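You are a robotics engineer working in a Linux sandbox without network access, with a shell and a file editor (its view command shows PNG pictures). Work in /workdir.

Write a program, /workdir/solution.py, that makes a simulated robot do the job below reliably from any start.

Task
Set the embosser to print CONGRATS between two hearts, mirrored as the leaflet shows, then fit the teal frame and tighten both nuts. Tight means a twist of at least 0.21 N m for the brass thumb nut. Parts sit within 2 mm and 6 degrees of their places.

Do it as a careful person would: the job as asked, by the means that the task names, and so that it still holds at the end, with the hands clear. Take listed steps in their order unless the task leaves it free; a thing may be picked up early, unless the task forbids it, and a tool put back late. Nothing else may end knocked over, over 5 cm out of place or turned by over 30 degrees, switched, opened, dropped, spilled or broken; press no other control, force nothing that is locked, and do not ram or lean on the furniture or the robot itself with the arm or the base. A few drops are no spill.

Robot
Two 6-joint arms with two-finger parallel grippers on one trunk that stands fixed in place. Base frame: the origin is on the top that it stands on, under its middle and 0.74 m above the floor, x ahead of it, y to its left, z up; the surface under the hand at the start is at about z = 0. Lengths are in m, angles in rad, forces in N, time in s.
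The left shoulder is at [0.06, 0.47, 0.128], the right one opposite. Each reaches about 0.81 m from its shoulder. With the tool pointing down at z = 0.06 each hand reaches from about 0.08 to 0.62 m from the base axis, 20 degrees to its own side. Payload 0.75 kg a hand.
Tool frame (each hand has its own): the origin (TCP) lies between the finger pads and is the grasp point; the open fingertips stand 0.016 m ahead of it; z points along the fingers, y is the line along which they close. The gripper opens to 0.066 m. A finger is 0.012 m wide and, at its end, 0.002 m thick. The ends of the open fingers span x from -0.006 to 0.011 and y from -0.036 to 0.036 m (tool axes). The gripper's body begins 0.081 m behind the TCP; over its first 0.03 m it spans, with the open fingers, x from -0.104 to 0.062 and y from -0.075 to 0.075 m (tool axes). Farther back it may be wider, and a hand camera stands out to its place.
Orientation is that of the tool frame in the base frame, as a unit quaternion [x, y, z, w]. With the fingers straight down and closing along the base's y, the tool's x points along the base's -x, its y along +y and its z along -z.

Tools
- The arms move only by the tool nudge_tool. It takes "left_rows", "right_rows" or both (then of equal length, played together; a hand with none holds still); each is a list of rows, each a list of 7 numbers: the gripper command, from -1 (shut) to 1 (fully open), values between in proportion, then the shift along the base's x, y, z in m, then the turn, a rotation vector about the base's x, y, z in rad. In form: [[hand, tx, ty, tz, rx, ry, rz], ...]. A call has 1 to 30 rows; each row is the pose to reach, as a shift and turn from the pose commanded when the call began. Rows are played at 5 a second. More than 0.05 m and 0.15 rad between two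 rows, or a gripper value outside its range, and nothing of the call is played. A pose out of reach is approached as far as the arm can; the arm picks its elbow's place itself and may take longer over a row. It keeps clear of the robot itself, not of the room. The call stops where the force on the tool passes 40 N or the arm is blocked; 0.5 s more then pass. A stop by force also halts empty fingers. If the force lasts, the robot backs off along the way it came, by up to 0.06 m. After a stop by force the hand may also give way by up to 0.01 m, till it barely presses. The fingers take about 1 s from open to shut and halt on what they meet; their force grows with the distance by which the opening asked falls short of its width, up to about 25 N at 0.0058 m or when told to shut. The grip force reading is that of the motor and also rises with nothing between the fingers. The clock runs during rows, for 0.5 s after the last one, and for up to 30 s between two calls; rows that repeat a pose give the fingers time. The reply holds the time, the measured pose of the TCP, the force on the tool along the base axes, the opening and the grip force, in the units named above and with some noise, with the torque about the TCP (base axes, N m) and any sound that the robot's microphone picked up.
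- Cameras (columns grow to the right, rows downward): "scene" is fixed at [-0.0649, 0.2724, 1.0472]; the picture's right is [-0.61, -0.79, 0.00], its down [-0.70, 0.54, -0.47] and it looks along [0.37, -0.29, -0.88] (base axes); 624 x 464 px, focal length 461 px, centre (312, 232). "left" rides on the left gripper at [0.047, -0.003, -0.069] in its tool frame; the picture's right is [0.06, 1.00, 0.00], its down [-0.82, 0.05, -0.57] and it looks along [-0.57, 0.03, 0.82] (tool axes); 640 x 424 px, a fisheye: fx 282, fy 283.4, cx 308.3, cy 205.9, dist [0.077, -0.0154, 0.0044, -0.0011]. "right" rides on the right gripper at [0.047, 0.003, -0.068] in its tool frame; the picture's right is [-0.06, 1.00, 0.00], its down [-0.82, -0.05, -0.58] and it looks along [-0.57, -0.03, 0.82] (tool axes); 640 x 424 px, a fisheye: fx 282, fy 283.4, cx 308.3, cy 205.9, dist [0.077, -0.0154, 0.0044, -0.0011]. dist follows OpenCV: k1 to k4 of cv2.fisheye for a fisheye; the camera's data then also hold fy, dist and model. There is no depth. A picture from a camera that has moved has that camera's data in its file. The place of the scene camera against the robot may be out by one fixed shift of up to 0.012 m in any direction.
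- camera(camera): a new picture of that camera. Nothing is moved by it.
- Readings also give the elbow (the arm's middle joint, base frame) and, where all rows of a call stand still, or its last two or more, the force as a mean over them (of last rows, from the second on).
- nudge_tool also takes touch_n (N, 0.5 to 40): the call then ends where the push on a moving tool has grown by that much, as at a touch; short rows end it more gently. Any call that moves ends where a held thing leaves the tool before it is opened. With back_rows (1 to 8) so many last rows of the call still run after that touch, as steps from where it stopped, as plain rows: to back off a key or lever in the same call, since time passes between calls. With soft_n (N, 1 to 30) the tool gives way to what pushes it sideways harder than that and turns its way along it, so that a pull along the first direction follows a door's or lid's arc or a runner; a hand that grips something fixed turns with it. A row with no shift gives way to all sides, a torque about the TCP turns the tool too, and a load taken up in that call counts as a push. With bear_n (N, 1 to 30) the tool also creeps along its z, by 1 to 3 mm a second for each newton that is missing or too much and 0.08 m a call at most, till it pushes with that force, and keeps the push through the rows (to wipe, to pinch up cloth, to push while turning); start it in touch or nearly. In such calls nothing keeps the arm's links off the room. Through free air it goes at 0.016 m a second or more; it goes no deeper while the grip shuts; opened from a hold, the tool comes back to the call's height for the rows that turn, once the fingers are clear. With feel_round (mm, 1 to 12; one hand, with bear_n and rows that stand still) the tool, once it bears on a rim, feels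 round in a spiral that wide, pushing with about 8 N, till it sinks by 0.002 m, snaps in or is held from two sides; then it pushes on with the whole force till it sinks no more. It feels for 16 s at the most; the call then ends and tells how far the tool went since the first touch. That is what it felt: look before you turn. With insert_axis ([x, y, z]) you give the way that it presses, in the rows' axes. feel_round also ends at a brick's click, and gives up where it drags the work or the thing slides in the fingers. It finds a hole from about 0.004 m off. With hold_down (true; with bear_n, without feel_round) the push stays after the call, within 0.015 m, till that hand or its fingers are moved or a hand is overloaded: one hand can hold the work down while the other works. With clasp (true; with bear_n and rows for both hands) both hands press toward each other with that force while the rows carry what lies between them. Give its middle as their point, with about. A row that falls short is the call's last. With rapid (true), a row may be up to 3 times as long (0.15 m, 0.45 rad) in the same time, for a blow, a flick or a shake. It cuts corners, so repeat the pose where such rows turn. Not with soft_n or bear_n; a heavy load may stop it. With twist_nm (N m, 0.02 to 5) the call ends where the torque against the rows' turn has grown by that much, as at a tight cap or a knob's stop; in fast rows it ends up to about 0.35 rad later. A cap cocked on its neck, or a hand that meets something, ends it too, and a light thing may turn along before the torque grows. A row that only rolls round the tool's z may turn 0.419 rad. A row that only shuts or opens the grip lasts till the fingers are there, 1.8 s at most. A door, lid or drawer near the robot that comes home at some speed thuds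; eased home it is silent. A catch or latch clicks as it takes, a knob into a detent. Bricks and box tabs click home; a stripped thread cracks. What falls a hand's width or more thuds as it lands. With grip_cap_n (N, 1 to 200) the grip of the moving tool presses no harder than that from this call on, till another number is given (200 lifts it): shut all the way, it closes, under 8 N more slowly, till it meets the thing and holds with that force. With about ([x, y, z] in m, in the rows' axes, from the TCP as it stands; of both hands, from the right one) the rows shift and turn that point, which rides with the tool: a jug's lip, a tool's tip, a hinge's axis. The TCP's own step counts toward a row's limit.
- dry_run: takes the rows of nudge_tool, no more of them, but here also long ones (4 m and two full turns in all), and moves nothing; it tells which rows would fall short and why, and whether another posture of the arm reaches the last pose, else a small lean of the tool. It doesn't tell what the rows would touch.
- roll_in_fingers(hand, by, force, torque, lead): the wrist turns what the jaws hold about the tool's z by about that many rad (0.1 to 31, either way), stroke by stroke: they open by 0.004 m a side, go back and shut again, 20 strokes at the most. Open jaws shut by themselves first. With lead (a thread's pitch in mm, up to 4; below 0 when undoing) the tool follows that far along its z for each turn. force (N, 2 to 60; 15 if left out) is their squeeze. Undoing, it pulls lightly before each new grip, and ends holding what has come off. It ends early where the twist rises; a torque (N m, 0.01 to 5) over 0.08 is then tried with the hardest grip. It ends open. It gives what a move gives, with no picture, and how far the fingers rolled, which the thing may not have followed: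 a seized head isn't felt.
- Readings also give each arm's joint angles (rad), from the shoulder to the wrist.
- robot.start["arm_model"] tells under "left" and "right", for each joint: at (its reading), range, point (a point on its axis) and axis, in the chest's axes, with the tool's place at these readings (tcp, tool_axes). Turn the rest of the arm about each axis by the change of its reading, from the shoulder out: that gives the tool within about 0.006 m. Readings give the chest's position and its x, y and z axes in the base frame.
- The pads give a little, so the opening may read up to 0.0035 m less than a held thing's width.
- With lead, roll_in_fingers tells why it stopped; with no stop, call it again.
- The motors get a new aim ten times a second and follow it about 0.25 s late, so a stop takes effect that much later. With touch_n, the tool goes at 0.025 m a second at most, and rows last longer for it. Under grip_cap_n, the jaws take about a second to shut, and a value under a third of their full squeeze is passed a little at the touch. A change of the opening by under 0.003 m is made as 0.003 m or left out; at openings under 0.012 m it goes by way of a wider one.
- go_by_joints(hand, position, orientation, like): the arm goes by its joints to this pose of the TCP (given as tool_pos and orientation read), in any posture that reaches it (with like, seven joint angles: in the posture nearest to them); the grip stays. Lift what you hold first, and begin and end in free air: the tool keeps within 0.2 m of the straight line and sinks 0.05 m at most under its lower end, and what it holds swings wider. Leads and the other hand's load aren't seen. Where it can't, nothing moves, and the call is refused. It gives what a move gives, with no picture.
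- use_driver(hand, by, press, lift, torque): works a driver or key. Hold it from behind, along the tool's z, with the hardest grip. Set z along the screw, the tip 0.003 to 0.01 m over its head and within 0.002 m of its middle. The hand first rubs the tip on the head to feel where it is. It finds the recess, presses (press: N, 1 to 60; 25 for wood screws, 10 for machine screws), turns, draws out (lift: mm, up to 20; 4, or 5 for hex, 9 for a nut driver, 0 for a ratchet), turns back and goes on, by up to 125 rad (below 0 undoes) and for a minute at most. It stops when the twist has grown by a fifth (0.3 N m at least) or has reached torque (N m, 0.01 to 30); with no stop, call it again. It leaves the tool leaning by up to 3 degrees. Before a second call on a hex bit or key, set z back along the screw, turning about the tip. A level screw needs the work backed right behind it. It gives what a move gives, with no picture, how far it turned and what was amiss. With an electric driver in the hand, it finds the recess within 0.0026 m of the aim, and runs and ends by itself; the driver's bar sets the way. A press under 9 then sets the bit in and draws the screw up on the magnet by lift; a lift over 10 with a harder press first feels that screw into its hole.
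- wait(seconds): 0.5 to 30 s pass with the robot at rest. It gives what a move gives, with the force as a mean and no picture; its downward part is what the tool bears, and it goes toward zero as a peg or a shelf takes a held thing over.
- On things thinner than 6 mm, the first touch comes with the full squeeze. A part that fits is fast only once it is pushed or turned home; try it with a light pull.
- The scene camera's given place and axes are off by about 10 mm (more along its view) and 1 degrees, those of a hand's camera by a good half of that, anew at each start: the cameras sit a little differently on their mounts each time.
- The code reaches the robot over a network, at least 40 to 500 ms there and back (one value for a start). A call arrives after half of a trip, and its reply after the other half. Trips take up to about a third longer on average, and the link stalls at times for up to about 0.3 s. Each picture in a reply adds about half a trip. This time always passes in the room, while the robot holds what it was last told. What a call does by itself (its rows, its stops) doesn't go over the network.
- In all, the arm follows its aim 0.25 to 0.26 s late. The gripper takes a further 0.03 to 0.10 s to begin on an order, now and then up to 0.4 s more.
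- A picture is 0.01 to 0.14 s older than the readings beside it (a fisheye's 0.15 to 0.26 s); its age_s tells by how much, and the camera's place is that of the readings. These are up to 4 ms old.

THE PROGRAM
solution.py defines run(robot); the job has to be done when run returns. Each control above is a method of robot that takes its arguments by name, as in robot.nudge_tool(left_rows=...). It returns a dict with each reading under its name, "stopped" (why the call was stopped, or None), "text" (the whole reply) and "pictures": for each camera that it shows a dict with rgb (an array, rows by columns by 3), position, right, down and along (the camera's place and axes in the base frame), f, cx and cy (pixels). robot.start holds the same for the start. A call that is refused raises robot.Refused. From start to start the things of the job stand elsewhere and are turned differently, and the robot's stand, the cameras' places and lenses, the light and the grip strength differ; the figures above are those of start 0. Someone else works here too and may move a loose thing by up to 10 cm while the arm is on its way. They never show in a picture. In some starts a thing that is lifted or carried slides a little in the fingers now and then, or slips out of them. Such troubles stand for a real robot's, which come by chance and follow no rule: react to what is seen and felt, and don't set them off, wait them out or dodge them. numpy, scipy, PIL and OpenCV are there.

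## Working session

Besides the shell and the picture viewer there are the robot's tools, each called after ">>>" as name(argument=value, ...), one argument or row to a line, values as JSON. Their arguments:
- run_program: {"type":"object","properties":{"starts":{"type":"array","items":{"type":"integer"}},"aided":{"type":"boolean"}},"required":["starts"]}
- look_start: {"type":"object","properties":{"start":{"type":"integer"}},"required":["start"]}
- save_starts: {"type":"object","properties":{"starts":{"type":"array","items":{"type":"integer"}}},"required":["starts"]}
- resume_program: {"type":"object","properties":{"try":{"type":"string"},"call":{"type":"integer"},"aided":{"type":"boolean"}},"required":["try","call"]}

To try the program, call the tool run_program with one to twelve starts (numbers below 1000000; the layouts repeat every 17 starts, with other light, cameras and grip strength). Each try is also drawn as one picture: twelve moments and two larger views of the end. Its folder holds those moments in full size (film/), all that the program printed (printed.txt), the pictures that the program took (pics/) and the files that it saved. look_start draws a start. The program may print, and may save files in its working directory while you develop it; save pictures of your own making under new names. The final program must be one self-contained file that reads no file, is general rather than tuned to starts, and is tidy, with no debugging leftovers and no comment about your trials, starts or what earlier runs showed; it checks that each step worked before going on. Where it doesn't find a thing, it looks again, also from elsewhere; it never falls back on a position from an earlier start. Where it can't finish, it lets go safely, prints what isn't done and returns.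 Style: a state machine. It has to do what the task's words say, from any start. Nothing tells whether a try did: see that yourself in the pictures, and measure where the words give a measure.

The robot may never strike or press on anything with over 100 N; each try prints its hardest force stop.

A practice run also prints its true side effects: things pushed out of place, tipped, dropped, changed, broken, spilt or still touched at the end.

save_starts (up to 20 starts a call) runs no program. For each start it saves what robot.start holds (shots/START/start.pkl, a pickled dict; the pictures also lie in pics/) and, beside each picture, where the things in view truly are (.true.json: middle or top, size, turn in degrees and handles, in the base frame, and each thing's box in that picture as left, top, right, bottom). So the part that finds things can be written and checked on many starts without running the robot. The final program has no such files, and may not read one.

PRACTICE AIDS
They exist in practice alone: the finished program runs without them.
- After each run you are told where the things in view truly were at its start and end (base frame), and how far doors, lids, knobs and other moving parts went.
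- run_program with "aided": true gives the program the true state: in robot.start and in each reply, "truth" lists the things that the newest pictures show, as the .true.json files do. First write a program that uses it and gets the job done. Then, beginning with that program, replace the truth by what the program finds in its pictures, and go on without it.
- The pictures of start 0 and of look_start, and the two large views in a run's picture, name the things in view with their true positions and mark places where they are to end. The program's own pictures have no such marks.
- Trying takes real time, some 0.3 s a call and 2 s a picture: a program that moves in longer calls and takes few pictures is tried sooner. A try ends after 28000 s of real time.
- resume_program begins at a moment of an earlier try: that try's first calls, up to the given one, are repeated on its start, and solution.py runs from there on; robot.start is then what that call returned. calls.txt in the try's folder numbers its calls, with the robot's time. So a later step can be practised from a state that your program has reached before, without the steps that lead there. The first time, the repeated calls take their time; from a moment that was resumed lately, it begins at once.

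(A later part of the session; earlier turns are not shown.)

```bash
cd /workdir; cat src/i_job.py src/z_run.py
```

```text
# ---------------------------------------------------------------- the job

State = enum.Enum("State", "FIND_RAIL SURVEY CHOOSE SEARCH APPROACH GRASP RELAY CARRY SEAT RELEASE "
                           "VERIFY RUN_DOWN TIGHTEN CHECK RECOVER FINISH DONE")

OVERVIEWS = [(0.39, -0.17, 0.36), (0.33, -0.15, 0.3), (0.33, -0.3, 0.33), (0.3, -0.05, 0.33), (0.42, -0.22, 0.3)]
LOOKOUTS = {"right": [(0.3, -0.15), (0.18, -0.08), (0.07, -0.18), (0.11, -0.29), (0.22, -0.34), (0.3, -0.52),
                      (0.38, -0.4), (0.52, -0.48), (0.55, -0.39)],
            "left": [(0.36, -0.05), (0.48, 0.1), (0.35, 0.15), (0.22, 0.1), (0.1, 0.12)]}
IN_PLACE = spread(*mm(0.6, 0.6, 0.3), 0.005, 0.005, 0.03)
SEATING_TWIST = 0.1
HARDEST_TWIST, HARD_STROKES = 0.4, 7
PROVING_TWISTS = [0.28] * 2 + [0.26] * 3 + [0.24] * 4 + [0.22] * 6      # N m; 0.21 is tight
MOST_MISHAPS, MOST_LOOKS = 25, 50


class Job:
    """The state machine: each state is a method that gives the next state."""

    def __init__(self, robot):
        self.robot, self.scene = robot, Scene(robot)
        self.right, self.left = self.scene.arms
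        self.steps = list_steps()
        self.state = State.FIND_RAIL
        self.step = self.part = self.grip = self.origin = None
        self.arm = self.right
        self.parked = set()
        self.surveyed = self.row_checked = False
        self.looks = 0                      # taken in the present search
        self.shunned = []                   # poses of the tool at which a grip has failed
        self.mishaps = 0
        self.trouble = None

    def run(self):
        while self.state is not State.DONE:
            try:
                self.state = getattr(self, self.state.name.lower())()
            except (Interrupted, self.robot.Refused) as reason:
                print(f"{self.state.name}: {reason}")
                self.state = State.DONE if self.state is State.FINISH else State.RECOVER

    def give_up(self, trouble):
        self.trouble = trouble
        return State.FINISH

    # -- moving about

    def room(self, arm=None):
        return Room(self.scene, arm or self.arm)

    def holding(self):
        return self.part is not None and self.part.carrier is self.arm

    def travel(self, arm, q):
        if q is None:
            raise Interrupted(f"the {arm.side} arm cannot reach")
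        self.parked.discard(arm)
        arm.follow(self.room(arm).route(q, arm.opening))

    def rise(self, arm, height=HOVER):
        arm.follow([list(np.linspace(arm.q, self.room(arm).lifted(arm.q, height), 4)[1:])], 0.06, touching=True)

    def park(self, arm):
        if arm not in self.parked:
            self.travel(arm, arm.solve(flat(0.3, arm.shoulder[1], 0, 0.27) @ DOWN))
            self.parked.add(arm)

    def take_turn(self, arm):
        """Gives the table to one arm."""
        self.park(self.left if arm is self.right else self.right)
        self.arm = arm

    def look_from_afar(self, arm, target, distance, yaws=(0,)):
        q = self.room(arm).vantage(np.array([*target[:2], 0]), distance, yaws)
        if q is None:
            return None
        self.travel(arm, q)
        view = self.scene.observe(arm)
        if self.scene.rail and not self.scene.leaflet:
            self.scene.find_leaflet(view)
        return view

    # -- finding things

    def find_rail(self):
        """Finds the rail, the frame and the leaflet: at first, and again if one of them has been moved."""
        scene, found = self.scene, set()
        if not self.holding():
            self.take_turn(self.right)
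        for x, y, distance in OVERVIEWS:
            view = self.look_from_afar(self.arm, (x, y), distance)
            if view is None:
                continue
            if scene.frame and scene.frame.carrier or scene.frame in view.seen or scene.find_frame(view):
                found.add("frame")
            if scene.rail in view.seen or "frame" in found and scene.find_rail(view):
                found.add("rail")
            if len(found) == 2 and not scene.leaflet:
                scene.find_leaflet(view)
            if len(found) == 2 and scene.leaflet:
                return State.CHOOSE if self.surveyed else State.SURVEY
        return self.give_up("the rail, the frame or the leaflet was not found")

    def survey(self):
        for arm in self.scene.arms:
            self.take_turn(arm)
            if arm is self.left:
                self.scene.doubt_heading(self.right)
            for target in LOOKOUTS[arm.side]:
                view = self.look_from_afar(arm, target, 0.27)
                if view:
                    self.scene.track(view, self.scene.leaflet)
                    self.scene.find_clutter(view)
        self.surveyed = True
        return State.CHOOSE

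    def missing(self):
        """The kinds of the parts that are still to be fitted, and are not known to stand anywhere."""
        wanted = collections.Counter(step.kind for step in self.steps if not step.part and step.kind != "frame")
        return list(wanted - collections.Counter(part.kind for part in self.scene.loose()))

    def search(self):
        """Looks for missing parts from one more place; in time, from closer up and from other sides."""
        self.looks += 1
        if self.looks > MOST_LOOKS:
            return self.give_up("not found: " + ", ".join(map(name_of, self.missing())))
        target = self.scene.likeliest_hiding_place()
        distance = 0.2 if self.looks < 20 else 0.16
        yaws = np.roll([0, -1.2, 1.2], self.looks // 6)
        for arm in (self.left, self.right) if target[1] > 0.03 else (self.right, self.left):
            if Room(self.scene, arm, alone=True).vantage(target * (1, 1, 0), distance, yaws) is not None:
                self.take_turn(arm)
                self.look_from_afar(arm, target, distance, yaws)
                break
        return State.CHOOSE

    # -- fetching

    def choose(self):
        scene = self.scene
        if self.holding():
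            return State.CARRY if self.grip.direct else State.RELAY
        step = next((step for step in self.steps if not step.done), None)
        if step is None or step.kind == "frame" and not self.row_checked:
            return State.CHECK
        if step is not self.step:
            self.step, self.shunned = step, []
        if step.tries > 12:
            return self.give_up(f"{step.name} could not be fitted")
        if step.part:
            self.part = step.part
            return State.RUN_DOWN
        if self.missing():
            return State.SEARCH
        self.looks = 0
        parts = [scene.frame] if step.kind == "frame" else [part for part in scene.loose() if part.kind == step.kind]
        for part, home in itertools.product(parts, step.homes if step.may_be_home else ()):
            miss = np.abs(gap(scene.rail.pose() @ home, part.pose()))
            if np.all(miss < [3 * MM, 3 * MM, step.rest + 3 * MM, 0.1, 0.1, 0.27]):
                self.part, step.home, step.may_be_home = part, home, False
                part.put(self.place(step.rest / 2), IN_PLACE + spread(0, 0, step.rest / 2, 0, 0, 0), scene.rail)
                return State.VERIFY
        home = apply(scene.rail.pose(), step.homes[0][:3, 3])
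        plans = [(plan_grip(scene, step, part.pose(), [part], shun=self.shunned), part) for part in parts]
        plans = [(grip.cost + 3 * np.linalg.norm(part.position() - home), grip, part) for grip, part in plans if grip]
        if not plans:
            return self.give_up(f"the part for {step.name} cannot be gripped where it is")
        _, self.grip, self.part = min(plans, key=lambda plan: plan[0])
        return State.APPROACH

    def approach(self):
        """Hovers over the part, and makes sure that it is still there."""
        grip, part = self.grip, self.part
        self.take_turn(grip.arm)
        self.step.tries += 0.5
        self.shunned.append(grip.arm.tool_at(grip.q))
        expected = part.position()
        grip.arm.set_opening(grip.opening)
        self.travel(grip.arm, self.room().lifted(grip.q, HOVER))
        view = self.scene.observe(grip.arm)
        if part not in view.seen:
            if part is self.scene.frame:
                return State.FIND_RAIL
            if part in self.scene.parts:
                self.scene.forget(part)
            return State.CHOOSE
        q = grip.arm.solve(part.pose() @ grip.hold, grip.q, roll_slack=0.13)
        if part.kind != self.step.kind or np.linalg.norm(part.position() - expected) > 0.015 or q is None or \
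                np.abs(q - grip.q).max() > 0.15 or \
                Room(self.scene, grip.arm, [part]).clearance([grip.arm.tool_at(q)], grip.opening) < 0:
            self.shunned.pop()
            return State.CHOOSE
        grip.q = q
        return State.GRASP

    def grasp(self):
        arm, part, step = self.arm, self.part, self.step
        step.tries += 0.5
        goal = arm.tool_at(self.grip.q)
        arm.follow([list(np.linspace(arm.q, self.room().lifted(self.grip.q, 0.02), 3)[1:]), [self.grip.q]], 0.05)
        if np.linalg.norm(gap(arm.pose(), goal)[:3]) > 1.2 * MM:
            arm.settle(goal, 1.2 * MM)
        arm.set_opening(0)
        if abs(arm.opening - JAWS.get(step.kind, TILE_JAWS).width + 1.5 * MM) > 3.5 * MM:
            raise Interrupted(f"the fingers did not close on the part for {step.name}")
        self.shunned.pop()
        self.origin, step.may_be_home = part.pose(), True
        # the pads centre the part between them and square it up
        local = inv(arm.pose()) @ part.pose()
        square = inv(self.grip.hold)
        pitch = rotvec(local[:3, :3] @ square[:3, :3].T)[1]
        local = pose(rot(Y_AXIS * pitch) @ square[:3, :3], local[:3, 3] * (1, 0, 1))
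        sides = adjoint(inv(pose(local[:3, :3])))
        part.put(arm.pose() @ local, sides @ spread(*mm(1, 0.4, 1), 0.008, 0.015, 0.008) @ sides.T, arm)
        self.rise(arm)
        return State.CHOOSE

    def relay(self):
        """Sets the part down where it can be gripped in the way that fitting it needs."""
        arm, part = self.arm, self.part
        spot = plan_relay(self.scene, self.step, arm, part)
        if spot is None:
            return self.give_up(f"there is no free place to set down the part for {self.step.name}")
        self.bring_over(spot, 2 * HOVER)
        self.scene.observe(arm)
        if self.room().distances(apply(spot, [5 * MM * UP]))[0] < 0.025:
            self.step.tries += 0.5
            return State.RELAY
        self.set_down(spot)
        return State.CHOOSE

    def bring_over(self, spot, height=HOVER):
        q = self.arm.solve(spot @ inv(self.part.local), roll_slack=0.2)
        self.travel(self.arm, q if q is None else self.room().lifted(q, height))

    def set_down(self, spot):
        arm, part = self.arm, self.part
        arm.glide(shift(z=5 * MM) @ spot @ inv(part.local))
        if part.position()[2] > spot[2, 3] + 12 * MM:
            raise Interrupted("something is in the way")
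        arm.glide(shift(z=-1 * MM) @ spot @ inv(part.local), 0.02, touching=True)
        T = part.pose()
        arm.set_opening(JAWS.get(self.step.kind, TILE_JAWS).openings[1])
        part.put(flat(*T[:2, 3], yaw_of(T)), on_table(2 * MM, 0.05))
        self.rise(arm)

    # -- fitting

    def place(self, height):
        """The pose of the part at some height over its home."""
        return self.scene.rail.pose() @ shift(z=height) @ self.step.home

    def height(self):
        """How high the part's highest key point is over its home."""
        points = np.c_[self.step.key_points, np.zeros(len(self.step.key_points))]
        return apply(inv(self.place(0)) @ self.part.pose(), points)[:, 2].max()

    def carry(self):
        arm, part, step, scene = self.arm, self.part, self.step, self.scene
        finish = best_home(scene, step, arm, inv(part.local))
        if finish is None:
            self.grip.direct = False
            return State.RELAY
        step.home = finish[1]
        q = arm.solve(self.place(step.mouth) @ inv(part.local))
        self.travel(arm, q if q is None else self.room().lifted(q, 0.03))
        step.tries += 0.5
        return State.SEAT if self.sees_rail() else State.FIND_RAIL

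    def sees_rail(self):
        return any(self.scene.rail in (thing, thing.carrier) for thing in self.scene.observe(self.arm).seen)

    def line_up(self, offset):
        """Trims the wrist until the shoulder alone would take the part into the mouth."""
        arm, step = self.arm, self.step
        for slack in np.linspace(1, 1.5, 12) * step.slack:
            goal = self.place(step.mouth) @ shift(*offset)
            if step.kind == "nut":
                goal[:3, :3] = self.part.pose()[:3, :3]
            turns, (x, y, _, yaw) = arm.fine_step(self.part.pose(), goal)
            points = step.key_points @ goal[:2, :2].T
            misses = ((x, y) + yaw * points[:, ::-1] * (-1, 1)) @ goal[:2, :2]
            if np.abs(misses).max() < slack:
                return True
            if np.abs(turns[arm.WRIST]).max() > 0.03:
                return False
            arm.turn_joints(turns, arm.WRIST)
        return False

    def sink_to(self, height):
        """Moves the part up or down by the shoulder alone, which keeps it in line."""
        arm = self.arm
        lever = (adjoint(shift(*-self.part.position())) @ arm.chain(arm.q)[1])[2, 1]
        arm.turn_joints(np.eye(6)[1] * (height - self.height()) / lever, arm.SHOULDER)

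    def seat(self):
        arm, part, step, scene = self.arm, self.part, self.step, self.scene
        for attempt in range(10):
            arm.glide(self.place(step.mouth + 4 * MM) @ inv(part.local), 0.04)
            if not self.sees_rail():
                return State.FIND_RAIL
            offset = 0.25 * MM * max(attempt - 1, 0) ** 0.7 * np.array([math.cos(2.4 * attempt), math.sin(2.4 * attempt)])
            if self.height() < step.mouth + 1 * MM or not self.line_up(offset):
                continue
            for beyond in (1.3 * MM, 2.8 * MM):
                self.sink_to(step.mouth - step.catch - beyond)
                if step.kind in ("frame", "nut"):
                    scene.observe(arm)
                if self.height() < step.mouth - step.catch:
                    return State.RELEASE
            scene.rail.doubt(on_table(0.5 * MM, 0.004))
            self.sink_to(step.mouth + 4 * MM)
        self.grip.direct = False
        self.rise(arm)
        return State.RELAY

    def release(self):
        """Lowers the engaged part all the way, and lets go."""
        arm, part, step, scene = self.arm, self.part, self.step, self.scene
        if self.height() > step.rest + 8 * MM:
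            arm.glide(self.place(step.rest + 1 * MM) @ inv(part.local), 0.015, touching=True)
        self.sink_to(step.rest)
        arm.set_opening(JAWS.get(step.kind, TILE_JAWS).openings[1])
        scene.rail.doubt(on_table(0.5 * MM, 0.004))
        part.put(self.place(step.rest), IN_PLACE, scene.rail)
        self.rise(arm)
        return State.VERIFY

    def sight(self, part):
        """Whether a part on the rail shows: from here, or else from two other places."""
        for yaws in (None, (0, 0.6, -0.6), (1.2, -1.2, 0.6)):
            view = self.look_from_afar(self.arm, part.position(), 0.15, yaws) if yaws else self.scene.observe(self.arm)
            if view and part is not self.scene.frame and not (part in view.seen and view.attempts[part].share > 0.8):
                self.scene.track(view, part, 0.0, [(np.eye(4), anyhow(2 * MM, 0.08))])
            if view and part in view.seen:
                return True
        return False

    def verify(self):
        """Looks whether the part is home (a nut: on its stud), and if so counts it as fitted."""
        part, step, scene = self.part, self.step, self.scene
        if not self.sight(part) or not step.is_home(part, step.rest):
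            self.take_back(step, part)
            return State.CHOOSE
        step.part, step.done = part, step.kind != "nut"
        if part is scene.frame:
            scene.pin_frame(step.home)
        return State.CHOOSE

    def take_back(self, step, part):
        """The step's part is not in its place."""
        self.scene.forget(part)
        step.part, step.done = None, False

    # -- tightening

    def see_nut(self):
        """Measures the nut on its stud, and the rail, which a stroke may have nudged."""
        self.scene.rail.doubt(on_table(0.5 * MM, 0.003))
        self.part.doubt(spread(0, 0, 0.7 * MM, 0, 0, 0))
        return self.part in self.scene.observe(self.arm).seen

    def centre_on_nut(self, offset=0.0):
        """Brings the fingers round the nut; tells whether they are well placed."""
        arm = self.arm
        for attempt in range(5):
            goal = on_nut(self.part.pose(), yaw_of(arm.pose() @ DOWN)) @ shift(-offset)
            miss = np.max(np.abs(gap(arm.pose(), goal))[:5] / [1.2 * MM, 1.2 * MM, 1.3 * MM, 0.035, 0.035])
            if miss < 1 + 0.15 * attempt or attempt == 4:
                return miss < 2
            arm.glide(goal)

    def stroke(self, turn, pace, squeeze, twist):
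        """Grips the nut, turns it, lets go and turns back; tells whether the nut resisted with that twist."""
        arm, start = self.arm, self.arm.q
        resisted = arm.screw(turn, pace, THREAD_PITCH, squeeze, twist)
        if abs(arm.opening - JAWS["nut"].width) > 6 * MM:
            raise Interrupted("the nut is not between the fingers")
        arm.set_opening(TURNING_OPENING)
        arm.roll((start - arm.q) @ arm.roll_way)
        self.see_nut()
        return resisted

    def run_down(self):
        """Spins the nut down its stud, stroke by stroke, until it meets the frame."""
        part, step = self.part, self.step
        step.tries += 2
        arms = sorted(self.scene.arms, key=lambda arm: arm is not self.arm)
        arm, plan = next(((arm, plan) for arm in arms if (plan := plan_strokes(self.scene, arm, part))), (None, None))
        if plan is None:
            return self.give_up(f"there is no room to turn {step.name}")
        start, span = plan
        self.take_turn(arm)
        arm.set_opening(TURNING_OPENING)
        self.travel(arm, self.room().lifted(start, 0.025))
        if not self.see_nut():
            if not self.sight(part):
                self.take_back(step, part)
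            return State.CHOOSE
        resisted = False
        for _ in range(math.ceil(1.7 * step.rest / THREAD_PITCH * 2 * math.pi / span)):
            self.centre_on_nut()
            if self.height() > 1.2 * THREAD_PITCH and not resisted:
                resisted = self.stroke(span, 0.4, 10, SEATING_TWIST)
            elif resisted := self.stroke(min(span, 2.2), 0.1, FULL_SQUEEZE, SEATING_TWIST):
                return State.TIGHTEN
        self.rise(arm)
        return State.CHOOSE

    def tighten(self):
        """Twists as hard as the pads hold, in short strokes, until the wrist has felt well over the twist asked for."""
        for count, twist in enumerate([HARDEST_TWIST] * HARD_STROKES + PROVING_TWISTS):
            centred = self.centre_on_nut(2 * MM)
            resisted = self.stroke(0.6, 0.03, FULL_SQUEEZE, twist)
            if resisted and centred and count >= HARD_STROKES and self.height() < 2 * MM:
                print(f"{self.step.name} holds a twist of {twist} N m")
                self.step.done = True
                break
        self.step.tries += 2
        self.rise(self.arm)
        return State.CHOOSE

    def check(self):
        """Looks along the rail, before the frame covers the tiles and at the end."""
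        scene, placed, seen = self.scene, [step for step in self.steps if step.done], set()
        self.take_turn(self.right)
        for x in (0.06, -0.06):
            view = self.look_from_afar(self.arm, apply(scene.rail.pose(), x * X_AXIS), 0.16)
            if view and scene.rail not in view.seen:
                self.mishaps += 1
                return State.FIND_RAIL if self.mishaps < MOST_MISHAPS else self.give_up("the rail does not show")
            seen |= view.seen if view else set()
        amiss = [step for step in placed if not ((step.part in seen or self.sight(step.part)) and step.is_home(step.part))]
        if len(placed) == len(self.steps):
            for step in amiss:
                print(f"{step.name} was not seen in its place at the end")
            return State.FINISH
        for step in amiss:
            self.take_back(step, step.part)
        self.row_checked = not amiss
        return State.CHOOSE

    # -- when things go wrong

    def recover(self):
        """After a stop: notes whether the part is still in the fingers, gets the hand into free air, and looks."""
        arm, part = self.arm, self.part
        self.mishaps += 1
        if self.mishaps > MOST_MISHAPS:
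            return self.give_up("too many moves were stopped")
        if self.holding():
            arm.set_opening(0)
            if arm.opening < JAWS.get(part.kind, TILE_JAWS).width - 6 * MM:
                self.scene.forget(part)
        if not self.holding():
            arm.set_opening(max(arm.opening, self.grip.opening if self.grip else FULL_OPENING))
        if arm.pose()[2, 3] < 0.09:
            self.rise(arm)
        if not self.surveyed:
            return State.FIND_RAIL
        if self.step:
            self.step.tries += 0.5
        self.scene.observe(arm)
        return State.CHOOSE

    def finish(self):
        """Says what is not done, puts back what a hand still holds, and takes the hands away."""
        for step in self.steps:
            if not step.done:
                print(f"not done: {step.name}")
        print(self.trouble or "the job is done")
        if self.holding():
            self.bring_over(self.origin)
            self.set_down(self.origin)
        for arm in self.scene.arms:
            self.park(arm)
        return State.DONE


def run(robot):
    Job(robot).run()
```

```bash
cd /workdir; cat dev/rec.py; cat dev/build.sh; cat dev/ed.py; cat dev/rp.py; cat dev/x10.py; cat dev/t47.py; cat dev/t48.py; cat dev/t48.sh
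```

```text
# ---- development harness
import pickle, time, traceback, sys, os, io
np.set_printoptions(precision=1, suppress=True, linewidth=200)
class Recorder:
    def __init__(s, robot):
        s._r = robot; s.start = robot.start; s.Refused = robot.Refused; s.file = open("log.pkl", "wb"); s.note("start", {}, robot.start); s.t0 = time.time(); s.clock = 0; s.n = 0; s.now = robot.start.get("truth", [])
    def __getattr__(s, name):
        f = getattr(s._r, name)
        def call(**k):
            r = f(**k); s.clock = r.get("clock", s.clock); s.n += 1; s.last = r
            c = dict(r); c["pictures"] = {n: {**p, "rgb": cv2.imencode(".png", p["rgb"])[1]} for n, p in r.get("pictures", {}).items()}
            s.note(name, k, c)
            if time.time() - s.t0 > LIMIT * 60: raise TimeoutError("dev time limit")
            if r.get("truth"): s.now = r["truth"]
            return r
        return call
    def note(s, *e): pickle.dump(e, s.file); s.file.flush()
    def save(s): s.file.close()
class _P(pickle.Pickler):
    def persistent_id(s, o):
        if isinstance(o, Recorder): return ("robot",)
        if isinstance(o, enum.Enum): return ("state", o.name)
        if isinstance(o, type) and globals().get(o.__name__) is o: return ("class", o.__name__)
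        if id(o) in s.shared: return ("shared", s.shared[id(o)])
class _U(pickle.Unpickler):
    def persistent_load(s, p):
        return s.robot if p[0] == "robot" else State[p[1]] if p[0] == "state" else s.shared[p[1]] if p[0] == "shared" else globals()[p[1]]
def _shared(job): return [job.scene.glyphs, job.scene.templates, job.right.lens, job.left.lens] + [g.outline for g in job.scene.glyphs.values()]
def _dump(o, name, shared=()):
    p = _P(open(name, "wb")); p.shared = {id(x): i for i, x in enumerate(shared)}; p.dump(o)
def _load(name, robot, shared=()):
    u = _U(open(name, "rb")); u.robot = robot; u.shared = shared; return u.load()
def load_job(folder, n, robot): return _load(f"{folder}/ck/{n:04d}.pkl", robot, _load(f"{folder}/ck/shared.pkl", robot))
LOG = None
def say(*a): print(*a, file=LOG, flush=True)
def instrument(robot):
    obs = Scene.observe
    def observe(s, arm):
        v = obs(s, arm)
        _dump(JOB, f"ck/p{robot.n:04d}.pkl", _shared(JOB)) if os.environ.get("CKPICS") else None
        say(f"   pic {robot.n}", arm.side, " ".join(f"{t.kind}:{f.count}/{len(f.error)}" + ("" if t in v.seen else "!") for t, f in v.attempts.items() if f), "parts", "".join(p.kind[0] if p not in v.seen else "[" + p.kind[0] + "]" for p in s.loose()),
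            *(["held", pose_to_step(inv(JOB.grip.hold @ JOB.part.local) ) * 1e3] if JOB.holding() else []))
        return v
    Scene.observe = observe
    tj = Arm.turn_joints
    def turn_joints(s, step, joints):
        q = s.q; tj(s, step, joints)
        say(f"   turn {robot.n}", (step * 1e3)[joints], "got", (s.q - q) * 1e3, *(["at", pose_to_step(inv(JOB.place(0)) @ JOB.part.pose()) * 1e3] if JOB.holding() else []))
    Arm.turn_joints = turn_joints
    sk = Job.stroke
    def stroke(s, turn, pace, squeeze, twist):
        at = (inv(s.arm.pose()) @ s.part.pose())[:3, 3] * 1e3; r = sk(s, turn, pace, squeeze, twist)
        t = [x for x in robot.now if "nut" in x["name"] and np.linalg.norm(np.array(x["centre"][:2]) - s.part.position()[:2]) < .04] + [x for x in robot.now if "rail" in x["name"]]
        say(f"   stroke {robot.n}", turn, twist, r, at, "h %.2f" % (s.height() * 1e3), *(["yaw", (t[0]["yaw"] - t[1]["yaw"]) % 360, t[0]["centre"][2], t[1]["centre"][:2], t[1]["yaw"]] if len(t) == 2 else []))
        return r
    Job.stroke = stroke
    for st in State:
        name = st.name.lower()
        if not hasattr(Job, name): continue
        def wrapped(s, f=getattr(Job, name), name=name):
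            _dump(s, f"ck/{robot.n:04d}.pkl", _shared(s)) if not os.path.exists(f"ck/{robot.n:04d}.pkl") else None
            t = time.process_time(); say(f"{robot.n} t={robot.clock:.0f} {name}", s.step.name if s.step else "", s.arm.side)
            try: r = f(s)
            except Interrupted as e: say("   STOP", str(e)[:100]); raise
            if name == "choose" and r is State.APPROACH: say("   grip", s.grip.arm.side, s.part.position() * 1e3, "direct", s.grip.direct, "cost %.1f" % s.grip.cost, "open", s.grip.opening, "q", [round(float(x), 2) for x in s.grip.q], "cpu %.1f" % (time.process_time() - t))
            if name == "grasp": say("   opening", s.arm.opening)
            if name == "verify": say("   done", bool(s.step.part), pose_to_step(inv(s.place(0)) @ s.part.pose()) * 1e3)
            return r
        setattr(Job, name, wrapped)
def run(robot):
    global JOB, LOG
    robot = Recorder(robot); os.makedirs("ck", exist_ok=True); LOG = open("trace.txt", "w")
    try:
        if RESUME: JOB = load_job(*RESUME, robot); robot.n = RESUME[1]
        else: JOB = Job(robot)
        _dump(_shared(JOB), "ck/shared.pkl"); instrument(robot)
        (globals().get("experiment") or Job.run)(JOB)
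        print("errors", [a.error[:6] / DEG for a in JOB.scene.arms], "clock", robot.clock)
    except Exception: traceback.print_exc(file=sys.stdout)
    finally: robot.save()
RESUME = None; LIMIT = 75; cv2.setNumThreads(1)
#!/bin/bash
# usage: dev/build.sh [extra files appended]
cd /workdir; cat src/*.py "$@" > solution.py; python3 -m py_compile solution.py; rm -rf __pycache__; wc -l solution.py
def sub(f,a,b,n=1):
    s=open(f).read(); assert s.count(a)>=1,(f,a); assert n!=1 or s.count(a)==1,(f,a,s.count(a)); open(f,'w').write(s.replace(a,b))
def between(f,a,z,b):
    s=open(f).read(); assert s.count(a)==1,(f,a,s.count(a)); i=s.index(a); j=s.index(z,i); open(f,'w').write(s[:i]+b+s[j:])
A,B,C,D,E_,F,G,H,I=['/workdir/src/'+x for x in 'a_math.py b_edges.py c_parts.py d_belief.py e_arm.py f_scene.py g_plan.py h_steps.py i_job.py'.split()]
import re
exec(open('/workdir/dev/lib.py').read()); exec(open('/workdir/dev/rec.py').read())
def read_log(run):
    f=open(f'/workdir/runs/{run}/log.pkl','rb'); out=[]
    while True:
        try: e=pickle.load(f)
        except Exception: return out
        if isinstance(e,list): return e
        out.append(e)
class Done(BaseException): pass
class Replay(Recorder):
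    class Refused(Exception): pass
    def __init__(s, run, n=0, stop=10**9):
        s.log=read_log(run); s.start=s.log[0][2]; s.stop=stop; s.clock=0; s.now=[]
        m=re.findall(r'^RESUME *= *\(.*, *(\d+)\)',open(f'/workdir/runs/{run}/solution.py').read(),re.M); s.base=int(m[-1]) if m else 0; s.n=n
    def entry(s,n):
        name,k,r=s.log[n-s.base]; r=dict(r); r['pictures']={c:{**p,'rgb':cv2.imdecode(p['rgb'],1)} for c,p in r['pictures'].items()}; return name,k,r
    def __getattr__(s,name):
        def call(**k):
            s.n+=1
            if s.n>s.stop or s.n-s.base>=len(s.log): raise Done()
            nm,_,r=s.entry(s.n); assert nm==name,(s.n,nm,name); s.clock=r.get('clock',s.clock); s.now=r.get('truth',s.now); return r
        return call
def job_at(run,n):
    """the job's state just before call n is answered (n is a picture), by feeding readings"""
    cks=sorted(int(f[:4]) for f in os.listdir(f'/workdir/runs/{run}/ck') if f[0] in '01'); k=max(c for c in cks if c<n)
    R=REP.get(run) or REP.setdefault(run,Replay(run)); R.n=k; job=load_job(f'/workdir/runs/{run}',k,R)
    for i in range(k+1,n):
        nm,kw,r=R.entry(i); R.n=i
        if nm=='camera': R.n=i-1; job.scene.observe(job.right if kw['camera']=='right' else job.left)
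        else:
            for a in job.scene.arms: a.read(r) if a.side+'_rows' in kw or kw.get('hand')==a.side else None
    R.n=n-1
    return job,R,(job.right if R.entry(n)[1]['camera']=='right' else job.left)
REP={}
def show(run,n,sc=3,box=None,draw=True):
    job,R,arm=job_at(run,n); v=job.scene.observe(arm); im=big(R.entry(n)[2]['pictures'][arm.side]['rgb'],sc)
    if draw:
        for t,f in v.attempts.items(): drawfit(im,arm.lens,f,sc,{'rail':(255,128,0),'frame':(0,255,255)}.get(t.kind,(0,255,0)))
    if box: im=im[box[1]*sc:box[3]*sc,box[0]*sc:box[2]*sc].copy()
    return label(im,f'{run} {n}'),job,v
if __name__=='__main__':
    run=sys.argv[1]; sc=int(sys.argv[2]); box=eval(sys.argv[3]); cols=int(sys.argv[4])
    sheet([show(run,abs(int(n)),sc,box,int(n)>0)[0] for n in sys.argv[5:]],cols,'/workdir/dev/a.png')
def run_until(job, test):
    while not test():
        try: job.state = getattr(job, job.state.name.lower())()
        except (Interrupted, job.robot.Refused) as reason:
            say("   recover", reason); job.state = State.RECOVER
        if job.state in (State.FINISH, State.DONE): raise RuntimeError(job.trouble)
def experiment(job):
    sc = job.scene; rng = np.random.default_rng(int(abs(job.robot.start["right_tool_pos"][0]) * 1e4 + job.robot.start["left_tool_pos"][0] * 1e5))
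    run_until(job, lambda: job.steps[1].done); job.robot.t0 = time.time()
    Job.missing = lambda s: []
    plan = [(2, "tiles"), (3, "pocket"), (4, "edge"), (5, "lean"), (6, "lean"), (7, "lean"), (8, "plain"), (9, "edge"), (11, "lean"), (12, "edge")]
    job.row_checked = True
    for index, how in plan:
        for i, s in enumerate(job.steps): s.done = i != index
        job.state = State.CHOOSE
        try:
            run_until(job, lambda: job.state is State.CARRY or job.state is State.RELAY and how in ("lean", "plain"))
        except Exception as e:
            say("skip", index, e); job.trouble = None; continue
        arm, part = job.arm, job.part; rail = sc.rail.pose(); q = None
        for _ in range(200):
            if how == "tiles": T = rail @ flat(0.085 + rng.uniform(-.01, .01), rng.uniform(-.008, .008), rng.uniform(-3, 3), 0.055)
            if how == "pocket": T = rail @ flat(0.02 + rng.uniform(-.01, .01), rng.uniform(-.008, .008), rng.uniform(-3, 3), 0.05)
            if how == "edge": T = rail @ flat({4: -.03, 9: -.08, 12: .12}[index], rng.choice([-1, 1]) * rng.uniform(.026, .036), rng.uniform(-3, 3), 0.055)
            if how == "plain": T = shift(z=0.06) @ job.origin
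            if how == "lean":
                a = rng.uniform(0, 6.3); T = shift(z=0.075) @ job.origin @ pose(rot(np.array([math.cos(a), math.sin(a), 0]) * rng.uniform(45, 80) * DEG))
            q = arm.solve(T @ inv(part.local))
            if q is not None and job.room().clearance([arm.tool_at(q)], 0.05, 0.02) > 0.008: break
            q = None
        if q is None: q = arm.q
        try:
            job.travel(arm, q); at = part.position(); arm.set_opening(0.05); sc.forget(part); job.part = None
            say("DROP", job.robot.n, part.kind, how, at * 1e3)
            job.rise(arm)
            for d, yaws in ((0.2, (0,)), (0.16, (1.2, 0.6, 0)), (0.13, (-1.2, -0.6, 0))):
                job.look_from_afar(arm, at, d, yaws)
                say("   TRUE", [(t["name"], t["centre"], t.get("yaw"), t.get("tilt")) for t in job.robot.now if np.linalg.norm(np.array(t["centre"][:2]) - at[:2]) < .07 and (t.get("tilt", 0) > 3 or part.kind.lower() + " " in t["name"] + " " or "heart" in t["name"])])
            for p in sc.loose():
                if p.position()[2] > 0.005: sc.forget(p)
        except Interrupted as e:
            say("failed", e); job.state = State.RECOVER; job.recover()
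# collect frozen views (belief-corrected cameras) for the fallen-part data
exec(open('/workdir/dev/rp.py').read().split("if __name__")[0])
import copy,time
def frozen(run,n):
    job,R,arm=job_at(run,n); tr=R.entry(n)[2].get('truth',[])
    if job.part is not None and job.part.carrier is arm and arm.opening>.04: job.scene.forget(job.part)
    v=job.scene.observe(arm); return job,v,tr
def fallen_truth(tr): return [t for t in tr if ('tile' in t['name'] or 'thumb nut' in t['name']) and (t.get('tilt',0)>10 or t['centre'][2]>.029) and t['centre'][2]<.056]
if __name__=='__main__':
  for s in sys.argv[1:]:
    run=f'025_start{s}'
    drops=[int(m) for m in re.findall(r'DROP (\d+)',open(f'runs/{run}/trace.txt').read())]
    R=Replay(run)
    for d in drops:
        pics=[n for n in range(d,min(d+9,len(R.log))) if R.log[n][0]=='camera'][:3]
        for n in pics:
            job,v,tr=frozen(run,n); sc=job.scene; line=[]
            spots={k:list(sc.odd_spots(v,k)) for k in ('nut','tile')}; used=set()
            for t in fallen_truth(tr):
                c=np.array(t['centre']); k='nut' if 'nut' in t['name'] else 'tile'
                if v.sharpness(c)<.95 or not v.photo.shows(v.pixels(c[None]))[0]: continue
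                near=[p for p in sc.parts if np.linalg.norm(p.position()[:2]-c[:2])<.014 and p.carrier is None]
                e=sorted(((np.linalg.norm(p-c),i) for i,p in enumerate(spots[k])))
                used|={(k,i) for x,i in e if x<.025}
                line.append(f"{t['name'].split()[-2]}/{t['tilt']}:"+(f"READ({near[0].kind},{near[0].position()[2]*1e3:.0f})" if near else f"{e[0][0]*1e3:.0f}" if e and e[0][0]<.025 else "MISS"))
            print(s,n,*line,'| false',sum((k,i) not in used for k in spots for i in range(len(spots[k]))))
exec(open('/workdir/dev/t47.py').read().split("if __name__")[0])
FAL={'nut':Fallen(True),'tile':Fallen(False)}
def guess(sc,v,k,spot):
    out=[sc._refit(v,FAL[k].outline,shift(*spot)@T,0.18,2.5*MM) for T in FAL[k].poses]
    out.sort(key=lambda e:-e[0]); return [e for e in out[:16] if e[2]]
def crop(run,n,v,fit,txt):
    R=REP[run]; nm,k,r=R.entry(n); im=big(r['pictures'][k['camera']]['rgb'],2); drawfit(im,v.arm.lens,fit,2)
    c=v.arm.lens.project(apply(fit.T,[0,0,.011]))*2; im=cv2.getRectSubPix(im,(230,230),(float(c[0]),float(c[1]))); return label(im,txt)
if __name__=='__main__':
  ims=[]
  for s in sys.argv[2:]:
    run=f'025_start{s}'
    drops=[int(m) for m in re.findall(r'DROP (\d+)',open(f'runs/{run}/trace.txt').read())]
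    R=Replay(run)
    for d in drops:
        pics=[n for n in range(d,min(d+9,len(R.log))) if R.log[n][0]=='camera'][:3]
        V=[frozen(run,n) for n in pics]
        for job,v,tr in V:
            for p in list(job.scene.loose()):
                if any(np.linalg.norm(p.position()[:2]-t['centre'][:2])<.015 for t in fallen_truth(tr)): job.scene.parts.remove(p)
        job,v,tr=V[1]; sc=job.scene
        for k in ('nut','tile'):
            for spot in sc.odd_spots(v,k):
                t0=time.process_time(); G=guess(sc,v,k,spot)
                if not G: continue
                true=[t for t in fallen_truth(tr) if np.linalg.norm(spot-t['centre'])<.015 and ('nut' in t['name'])==(k=='nut')]
                res=[]
                for sco,T,fit in G:
                    fits=[fit]
                    for j2,v2,_ in (V[2],V[0]):
                        s2,T2,f2=j2.scene._refit(v2,FAL[k].outline,T,0.04,1*MM); sco+=s2; fits.append(f2)
                    res.append((sco,T,fits))
                res.sort(key=lambda e:-e[0]); sco,T,fits=res[0]
                alt=[r for r in res if abs(r[1][:3,2]@T[:3,2])<.9 or r[1][:3,2]@T[:3,2]<0]
                print(s,pics[1],k,'true',true[0]['tilt'] if true else None,'est %.0f'%(tilt_of(T)/DEG),'z %.0f'%(apply(T,[0,0,.013 if k=='tile' else .009])[2]*1e3),'score %.0f'%sco,'alt %.0f'%(alt[0][0] if alt else 0),[f'{f.count}/{len(f.error)}' for f in fits if f],'first %.2f'%G[0][2].share,'cpu %.0f'%(time.process_time()-t0),flush=True)
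                ims.append(crop(run,pics[1],v,fits[0],f"{s}/{pics[1]} {true[0]['tilt'] if true else None} {tilt_of(T)/DEG:.0f}"))
  pickle.dump(ims,open(f'/tmp/ims{sys.argv[1]}.pkl','wb'))
(python3 dev/t48.py 1 5 8 > /tmp/o1 &  python3 dev/t48.py 2 12 14 > /tmp/o2; wait); cat /tmp/o1 /tmp/o2
python3 -c "
exec(open('dev/lib.py').read()); sheet(pickle.load(open('/tmp/ims1.pkl','rb'))+pickle.load(open('/tmp/ims2.pkl','rb')),8,'dev/a.png')"
```

```bash
cd /workdir; for s in 1 2 3 4 5 6 7 8 9 10 11 12; do f=runs/023_start$s/trace.txt; echo -n "$s: strokes $(grep -c '   stroke' $f) ; unseen nut in stroke pics: "; grep -B1 '   stroke' $f | grep 'pic' | python3 -c "
import sys,re
o=''
for l in sys.stdin:
    n=re.findall(r' nut:(\d+)/(\d+)(!?)',l); o+='.' if any(x[2]=='' and int(x[1])>40 for x in n) else 'X'
print(o)"; done; grep -n -B12 -A12 'STOP' runs/023_start4/trace.txt | cut -c1-220 | head -80
```

```text
1: strokes 43 ; unseen nut in stroke pics: ...........................................
2: strokes 22 ; unseen nut in stroke pics: ......................
3: strokes 35 ; unseen nut in stroke pics: ..........................X.XXXXXXX
4: strokes 0 ; unseen nut in stroke pics: 
5: strokes 44 ; unseen nut in stroke pics: .....................X.......X..............
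6: strokes 44 ; unseen nut in stroke pics: ............................................
7: strokes 52 ; unseen nut in stroke pics: .....X.XX.X....X....................................
8: strokes 44 ; unseen nut in stroke pics: ........X.X........XXX......................
9: strokes 43 ; unseen nut in stroke pics: .......X...................................
10: strokes 44 ; unseen nut in stroke pics: ............................X...............
11: strokes 49 ; unseen nut in stroke pics: .................................................
12: strokes 44 ; unseen nut in stroke pics: ............................................
48-   turn 65 [-1.6 -5.1 -0.7] got [-0.3 -0.1  1.  -3.1 -5.1 -1.2] at [-0.4  0.8 10.6  7.5  3.3  1.1]
49-   turn 66 [20.9] got [ 0.1 19.4 -0.4 -0.9 -2.   2. ] at [  0.8  -0.    3.5  -2.9 -10.1  -0.2]
50-66 t=139 release tile 2 (C) right
51-   turn 67 [9.7] got [-0.   9.6 -1.3  0.6 -1.2 -0.2] at [  1.   -0.3   0.2  -8.  -15.2  -0.4]
52-69 t=145 verify tile 2 (C) right
53-   pic 70 right rail:79/79 frame:50/50 ♥:79/84 C:118/121 parts N[T]nRSE[A]OP♥nG
54-   done True [  0.5  -0.1  -0.1  -0.8  -1.2 -10.7]
55-70 t=145 choose tile 2 (C) right
56-   grip right [ 112.7 -336.5   -0. ] direct True cost 1.8 open 0.038 q [1.17, -0.47, 2.73, 0.02, 0.89, 1.25] cpu 0.2
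57-70 t=145 approach tile 3 (O) right
58-   pic 73 right rail:16/34! frame:21/31! parts N[T]nRSEA[O]P♥nG
59-73 t=151 grasp tile 3 (O) right
60:   STOP the right arm fell short
61-74 t=154 recover tile 3 (O) right
62-   pic 77 right rail:13/24! frame:15/15! parts N[T][n][R]SEA[O]P♥nG
63-77 t=157 choose tile 3 (O) right
64-   grip right [ 112.3 -337.1   -0. ] direct True cost 3.3 open 0.038 q [1.21, -0.49, 2.74, 0.01, 0.89, -1.84] cpu 0.2
65-77 t=157 approach tile 3 (O) right
66-   pic 81 right  parts NTn[R]SEA[O]P♥nG
67-81 t=167 grasp tile 3 (O) right
68:   STOP the right arm fell short
69-82 t=170 recover tile 3 (O) right
70-   pic 85 right  parts NTn[R]SEA[O]P♥nG
71-85 t=173 choose tile 3 (O) right
72-   grip right [ 118.5 -336.4   -0. ] direct False cost 13.0 open 0.038 q [1.16, -0.46, 2.72, 0.02, 0.88, -0.32] cpu 0.2
73-85 t=173 approach tile 3 (O) right
74-   pic 89 right rail:70/100 parts NTn[R]SEA[O]P♥nG
75-89 t=184 grasp tile 3 (O) right
76-   opening 0.0164
77-94 t=194 choose tile 3 (O) right
78-94 t=194 relay tile 3 (O) right
79-   pic 96 right rail:89/89 frame:67/67 O:75/91 parts NTnR[S]EAP♥nG held [-0.9 -1.6 -0.6  9.2 -1.3 -5.3]
80-100 t=209 choose tile 3 (O) right
--
289-   grip right [ 391.2 -144.3    0.3] direct True cost 0.2 open 0.058 q [0.76, 0.51, 1.54, 0.02, 1.1, 2.36] cpu 0.1
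290-328 t=693 approach the frame right
291-   pic 331 right rail:50/51 frame:90/90 N:70/91 R:103/118 A:19/22! G:102/119 parts nEPn
292-331 t=700 grasp the frame right
293-   opening 0.0433
294-335 t=710 choose the frame right
295-335 t=710 carry the frame right
296-   pic 337 right rail:15/20! frame:78/89 N:72/77 T:23/25 R:75/78 ♥:40/46 A:81/82 O:60/65 C:52/64 G:71/71 parts nEPn held [-0.1  0.1 -1.3 -5.9 -7.4  0.3]
297-337 t=712 seat the frame right
298-   pic 339 right frame:89/90 N:63/73 T:24/27 R:82/85 ♥:27/39 A:85/87 O:56/65 C:50/57 G:71/71 parts nEPn held [-0.4  0.2 -1.2 -9.4 -7.6  0.7]
299-   turn 340 [ 3.  -5.4 -3. ] got [-0.7 -0.   1.1  2.5 -4.8 -4.8] at [ 0.1  0.4 24.9  5.   3.6  1.3]
300-   turn 341 [ 2.  -2.   0.5] got [ 0.7 -0.  -0.7  2.1 -2.2 -0. ] at [-0.9  0.2 25.1  5.   7.1  1.2]
301:   STOP stopped in row 5 (right hand): the held thing left the tool; the commanded pose is now the measured 
302-342 t=722 recover the frame right
303-   pic 346 right rail:97/109 frame:47/51 N:85/106 T:32/44 R:110/122 ♥:55/74 A:107/119 O:86/97 C:73/92 G:92/103 parts nEPn
304-346 t=727 choose the frame right
305-346 t=727 finish the frame right
```

```bash
cd /workdir; for s in 5 7 8 9 10; do f=runs/023_start$s/trace.txt; echo $s; grep -B1 '   stroke' $f | grep 'pic' | python3 -c "
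import sys,re
for l in sys.stdin:
    n=re.findall(r' nut:(\d+)/(\d+)(!?)',l)
    if not any(x[2]=='' and int(x[1])>40 for x in n): print(l.rstrip()[:200])"; done; sed -n '/run_down the right/,$p' runs/023_start8/trace.txt | grep pic | cut -c1-150 | head -30
```

```text
5
   pic 436 right rail:77/121 frame:93/109 ♥:23/61! O:23/64! nut:17/67! C:21/64! parts E[P]n
   pic 526 right rail:21/21! frame:13/20! nut:11/64! parts EP
7
   pic 363 right rail:92/129 frame:89/104 ♥:23/64! C:22/66! O:31/75! nut:16/68! parts [E]nP
   pic 373 right rail:89/127 frame:86/99 ♥:27/65! C:36/69! O:22/70! nut:16/68! parts [E]nP
   pic 378 right rail:92/125 frame:80/96 ♥:32/67! C:29/71! O:22/70! nut:18/68! parts [E]nP
   pic 388 right rail:83/124 frame:79/93 ♥:30/69! C:26/72! O:23/70! nut:14/68! parts [E]n[P]
   pic 411 right rail:82/123 frame:74/85 ♥:29/69! C:25/68! nut:19/68! parts En[P]
8
   pic 363 right rail:94/133 frame:90/111 O:27/73! ♥:28/62! nut:19/66! C:23/64! parts PEn
   pic 374 right rail:88/132 frame:88/106 O:28/74! ♥:29/63! nut:17/66! C:24/64! parts PEn
   pic 416 right rail:75/133 frame:91/106 O:35/76! ♥:27/63! nut:15/66! C:34/64! parts PEn
   pic 421 right rail:72/133! frame:82/103 ♥:29/63! nut:17/69! C:33/61! parts [P]En
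   pic 427 right rail:79/133 frame:87/106 O:25/72! ♥:32/63! nut:19/68! C:23/63! parts [P]En
9
   pic 497 right rail:99/133 frame:96/110 ♥:25/62! C:35/64! O:34/72! nut:17/67! parts n[E]P
10
   pic 496 left rail:7/8! frame:37/44 S:42/44 T:30/32 ♥:41/45 nut:36/65! parts EP
   pic 319 right rail:117/143 frame:98/113 O:65/75 ♥:53/63 nut:56/67 C:61/65 parts P[E]n
   pic 324 right rail:82/133 frame:83/105 ♥:49/62 nut:64/69 C:56/64 parts PEn
   pic 329 right rail:93/135 frame:87/108 O:61/74 ♥:50/62 nut:63/68 C:57/64 parts PEn
   pic 334 right rail:77/134 frame:88/106 ♥:51/62 nut:62/69 C:55/64 parts PEn
   pic 339 right rail:84/133 frame:81/103 O:66/75 ♥:49/62 nut:65/70 C:54/64 parts PEn
   pic 345 right rail:83/133 frame:86/107 O:59/74 ♥:51/62 nut:61/68 C:56/64 parts PEn
   pic 349 right rail:83/133 frame:88/105 O:59/74 ♥:52/62 nut:65/70 C:55/64 parts PEn
   pic 353 right rail:84/134 frame:84/104 O:60/74 ♥:49/62 nut:64/69 C:54/64 parts PEn
   pic 357 right rail:89/133 frame:88/106 O:58/74 ♥:49/62 nut:59/68 C:55/64 parts PEn
   pic 363 right rail:94/133 frame:90/111 O:27/73! ♥:28/62! nut:19/66! C:23/64! parts PEn
   pic 369 right rail:81/132 frame:90/109 ♥:50/62 nut:64/70 C:53/64 parts PEn
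   pic 374 right rail:88/132 frame:88/106 O:28/74! ♥:29/63! nut:17/66! C:24/64! parts PEn
   pic 379 right rail:75/131 frame:83/103 ♥:50/63 nut:62/69 C:52/63 parts [P]En
   pic 385 right rail:79/132 frame:85/101 ♥:50/63 nut:64/70 C:51/64 parts PEn
   pic 389 right rail:70/124 frame:83/103 ♥:51/63 nut:62/69 C:56/64 parts [P]En
   pic 394 right rail:82/132 frame:89/108 O:54/69 ♥:47/63 nut:61/68 C:54/64 parts PEn
   pic 399 right rail:77/132 frame:84/103 O:59/73 ♥:53/63 nut:62/70 C:50/63 parts PEn
   pic 403 right rail:76/126 frame:85/104 ♥:51/63 nut:63/69 C:51/62 parts PEn
   pic 408 right rail:80/132 frame:86/105 O:52/69 ♥:52/63 nut:61/68 C:52/64 parts PEn
   pic 412 right rail:77/133 frame:87/105 O:57/71 ♥:53/63 nut:59/68 C:55/64 parts PEn
   pic 416 right rail:75/133 frame:91/106 O:35/76! ♥:27/63! nut:15/66! C:34/64! parts PEn
   pic 421 right rail:72/133! frame:82/103 ♥:29/63! nut:17/69! C:33/61! parts [P]En
   pic 427 right rail:79/133 frame:87/106 O:25/72! ♥:32/63! nut:19/68! C:23/63! parts [P]En
   pic 432 left rail:17/18! frame:6/7! parts PE[n]
   pic 438 left rail:100/117 frame:99/111 S:62/70 nut:49/58 T:64/67 parts PE held [-0.3  0.5  0.4  3.7  1.1 -0. ]
   pic 440 left rail:103/108 frame:89/106 S:65/69 ♥:57/60 nut:52/58 T:63/65 parts PE held [-0.3  0.5  0.4  3.2  0.3 -0. ]
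   pic 447 left rail:101/106 frame:90/106 S:65/69 ♥:53/60 nut:53/58 T:60/61 parts PE held [-0.2  0.5  0.4  3.1  0.1  0. ]
   pic 449 left rail:103/107 frame:91/108 S:61/69 ♥:54/60 nut:53/58 T:61/61 parts PE held [-0.3  0.5  0.4  3.   0.1  0. ]
   pic 452 left rail:98/106 frame:90/102 S:65/70 ♥:54/60 nut:53/58 T:60/61 parts PE held [-0.2  0.5  0.3  2.8  0.1  0. ]
   pic 454 left rail:100/107 frame:86/105 S:65/70 ♥:53/60 nut:53/59 T:60/61 parts PE held [-0.2  0.4  0.4  2.6 -0.   0. ]
```

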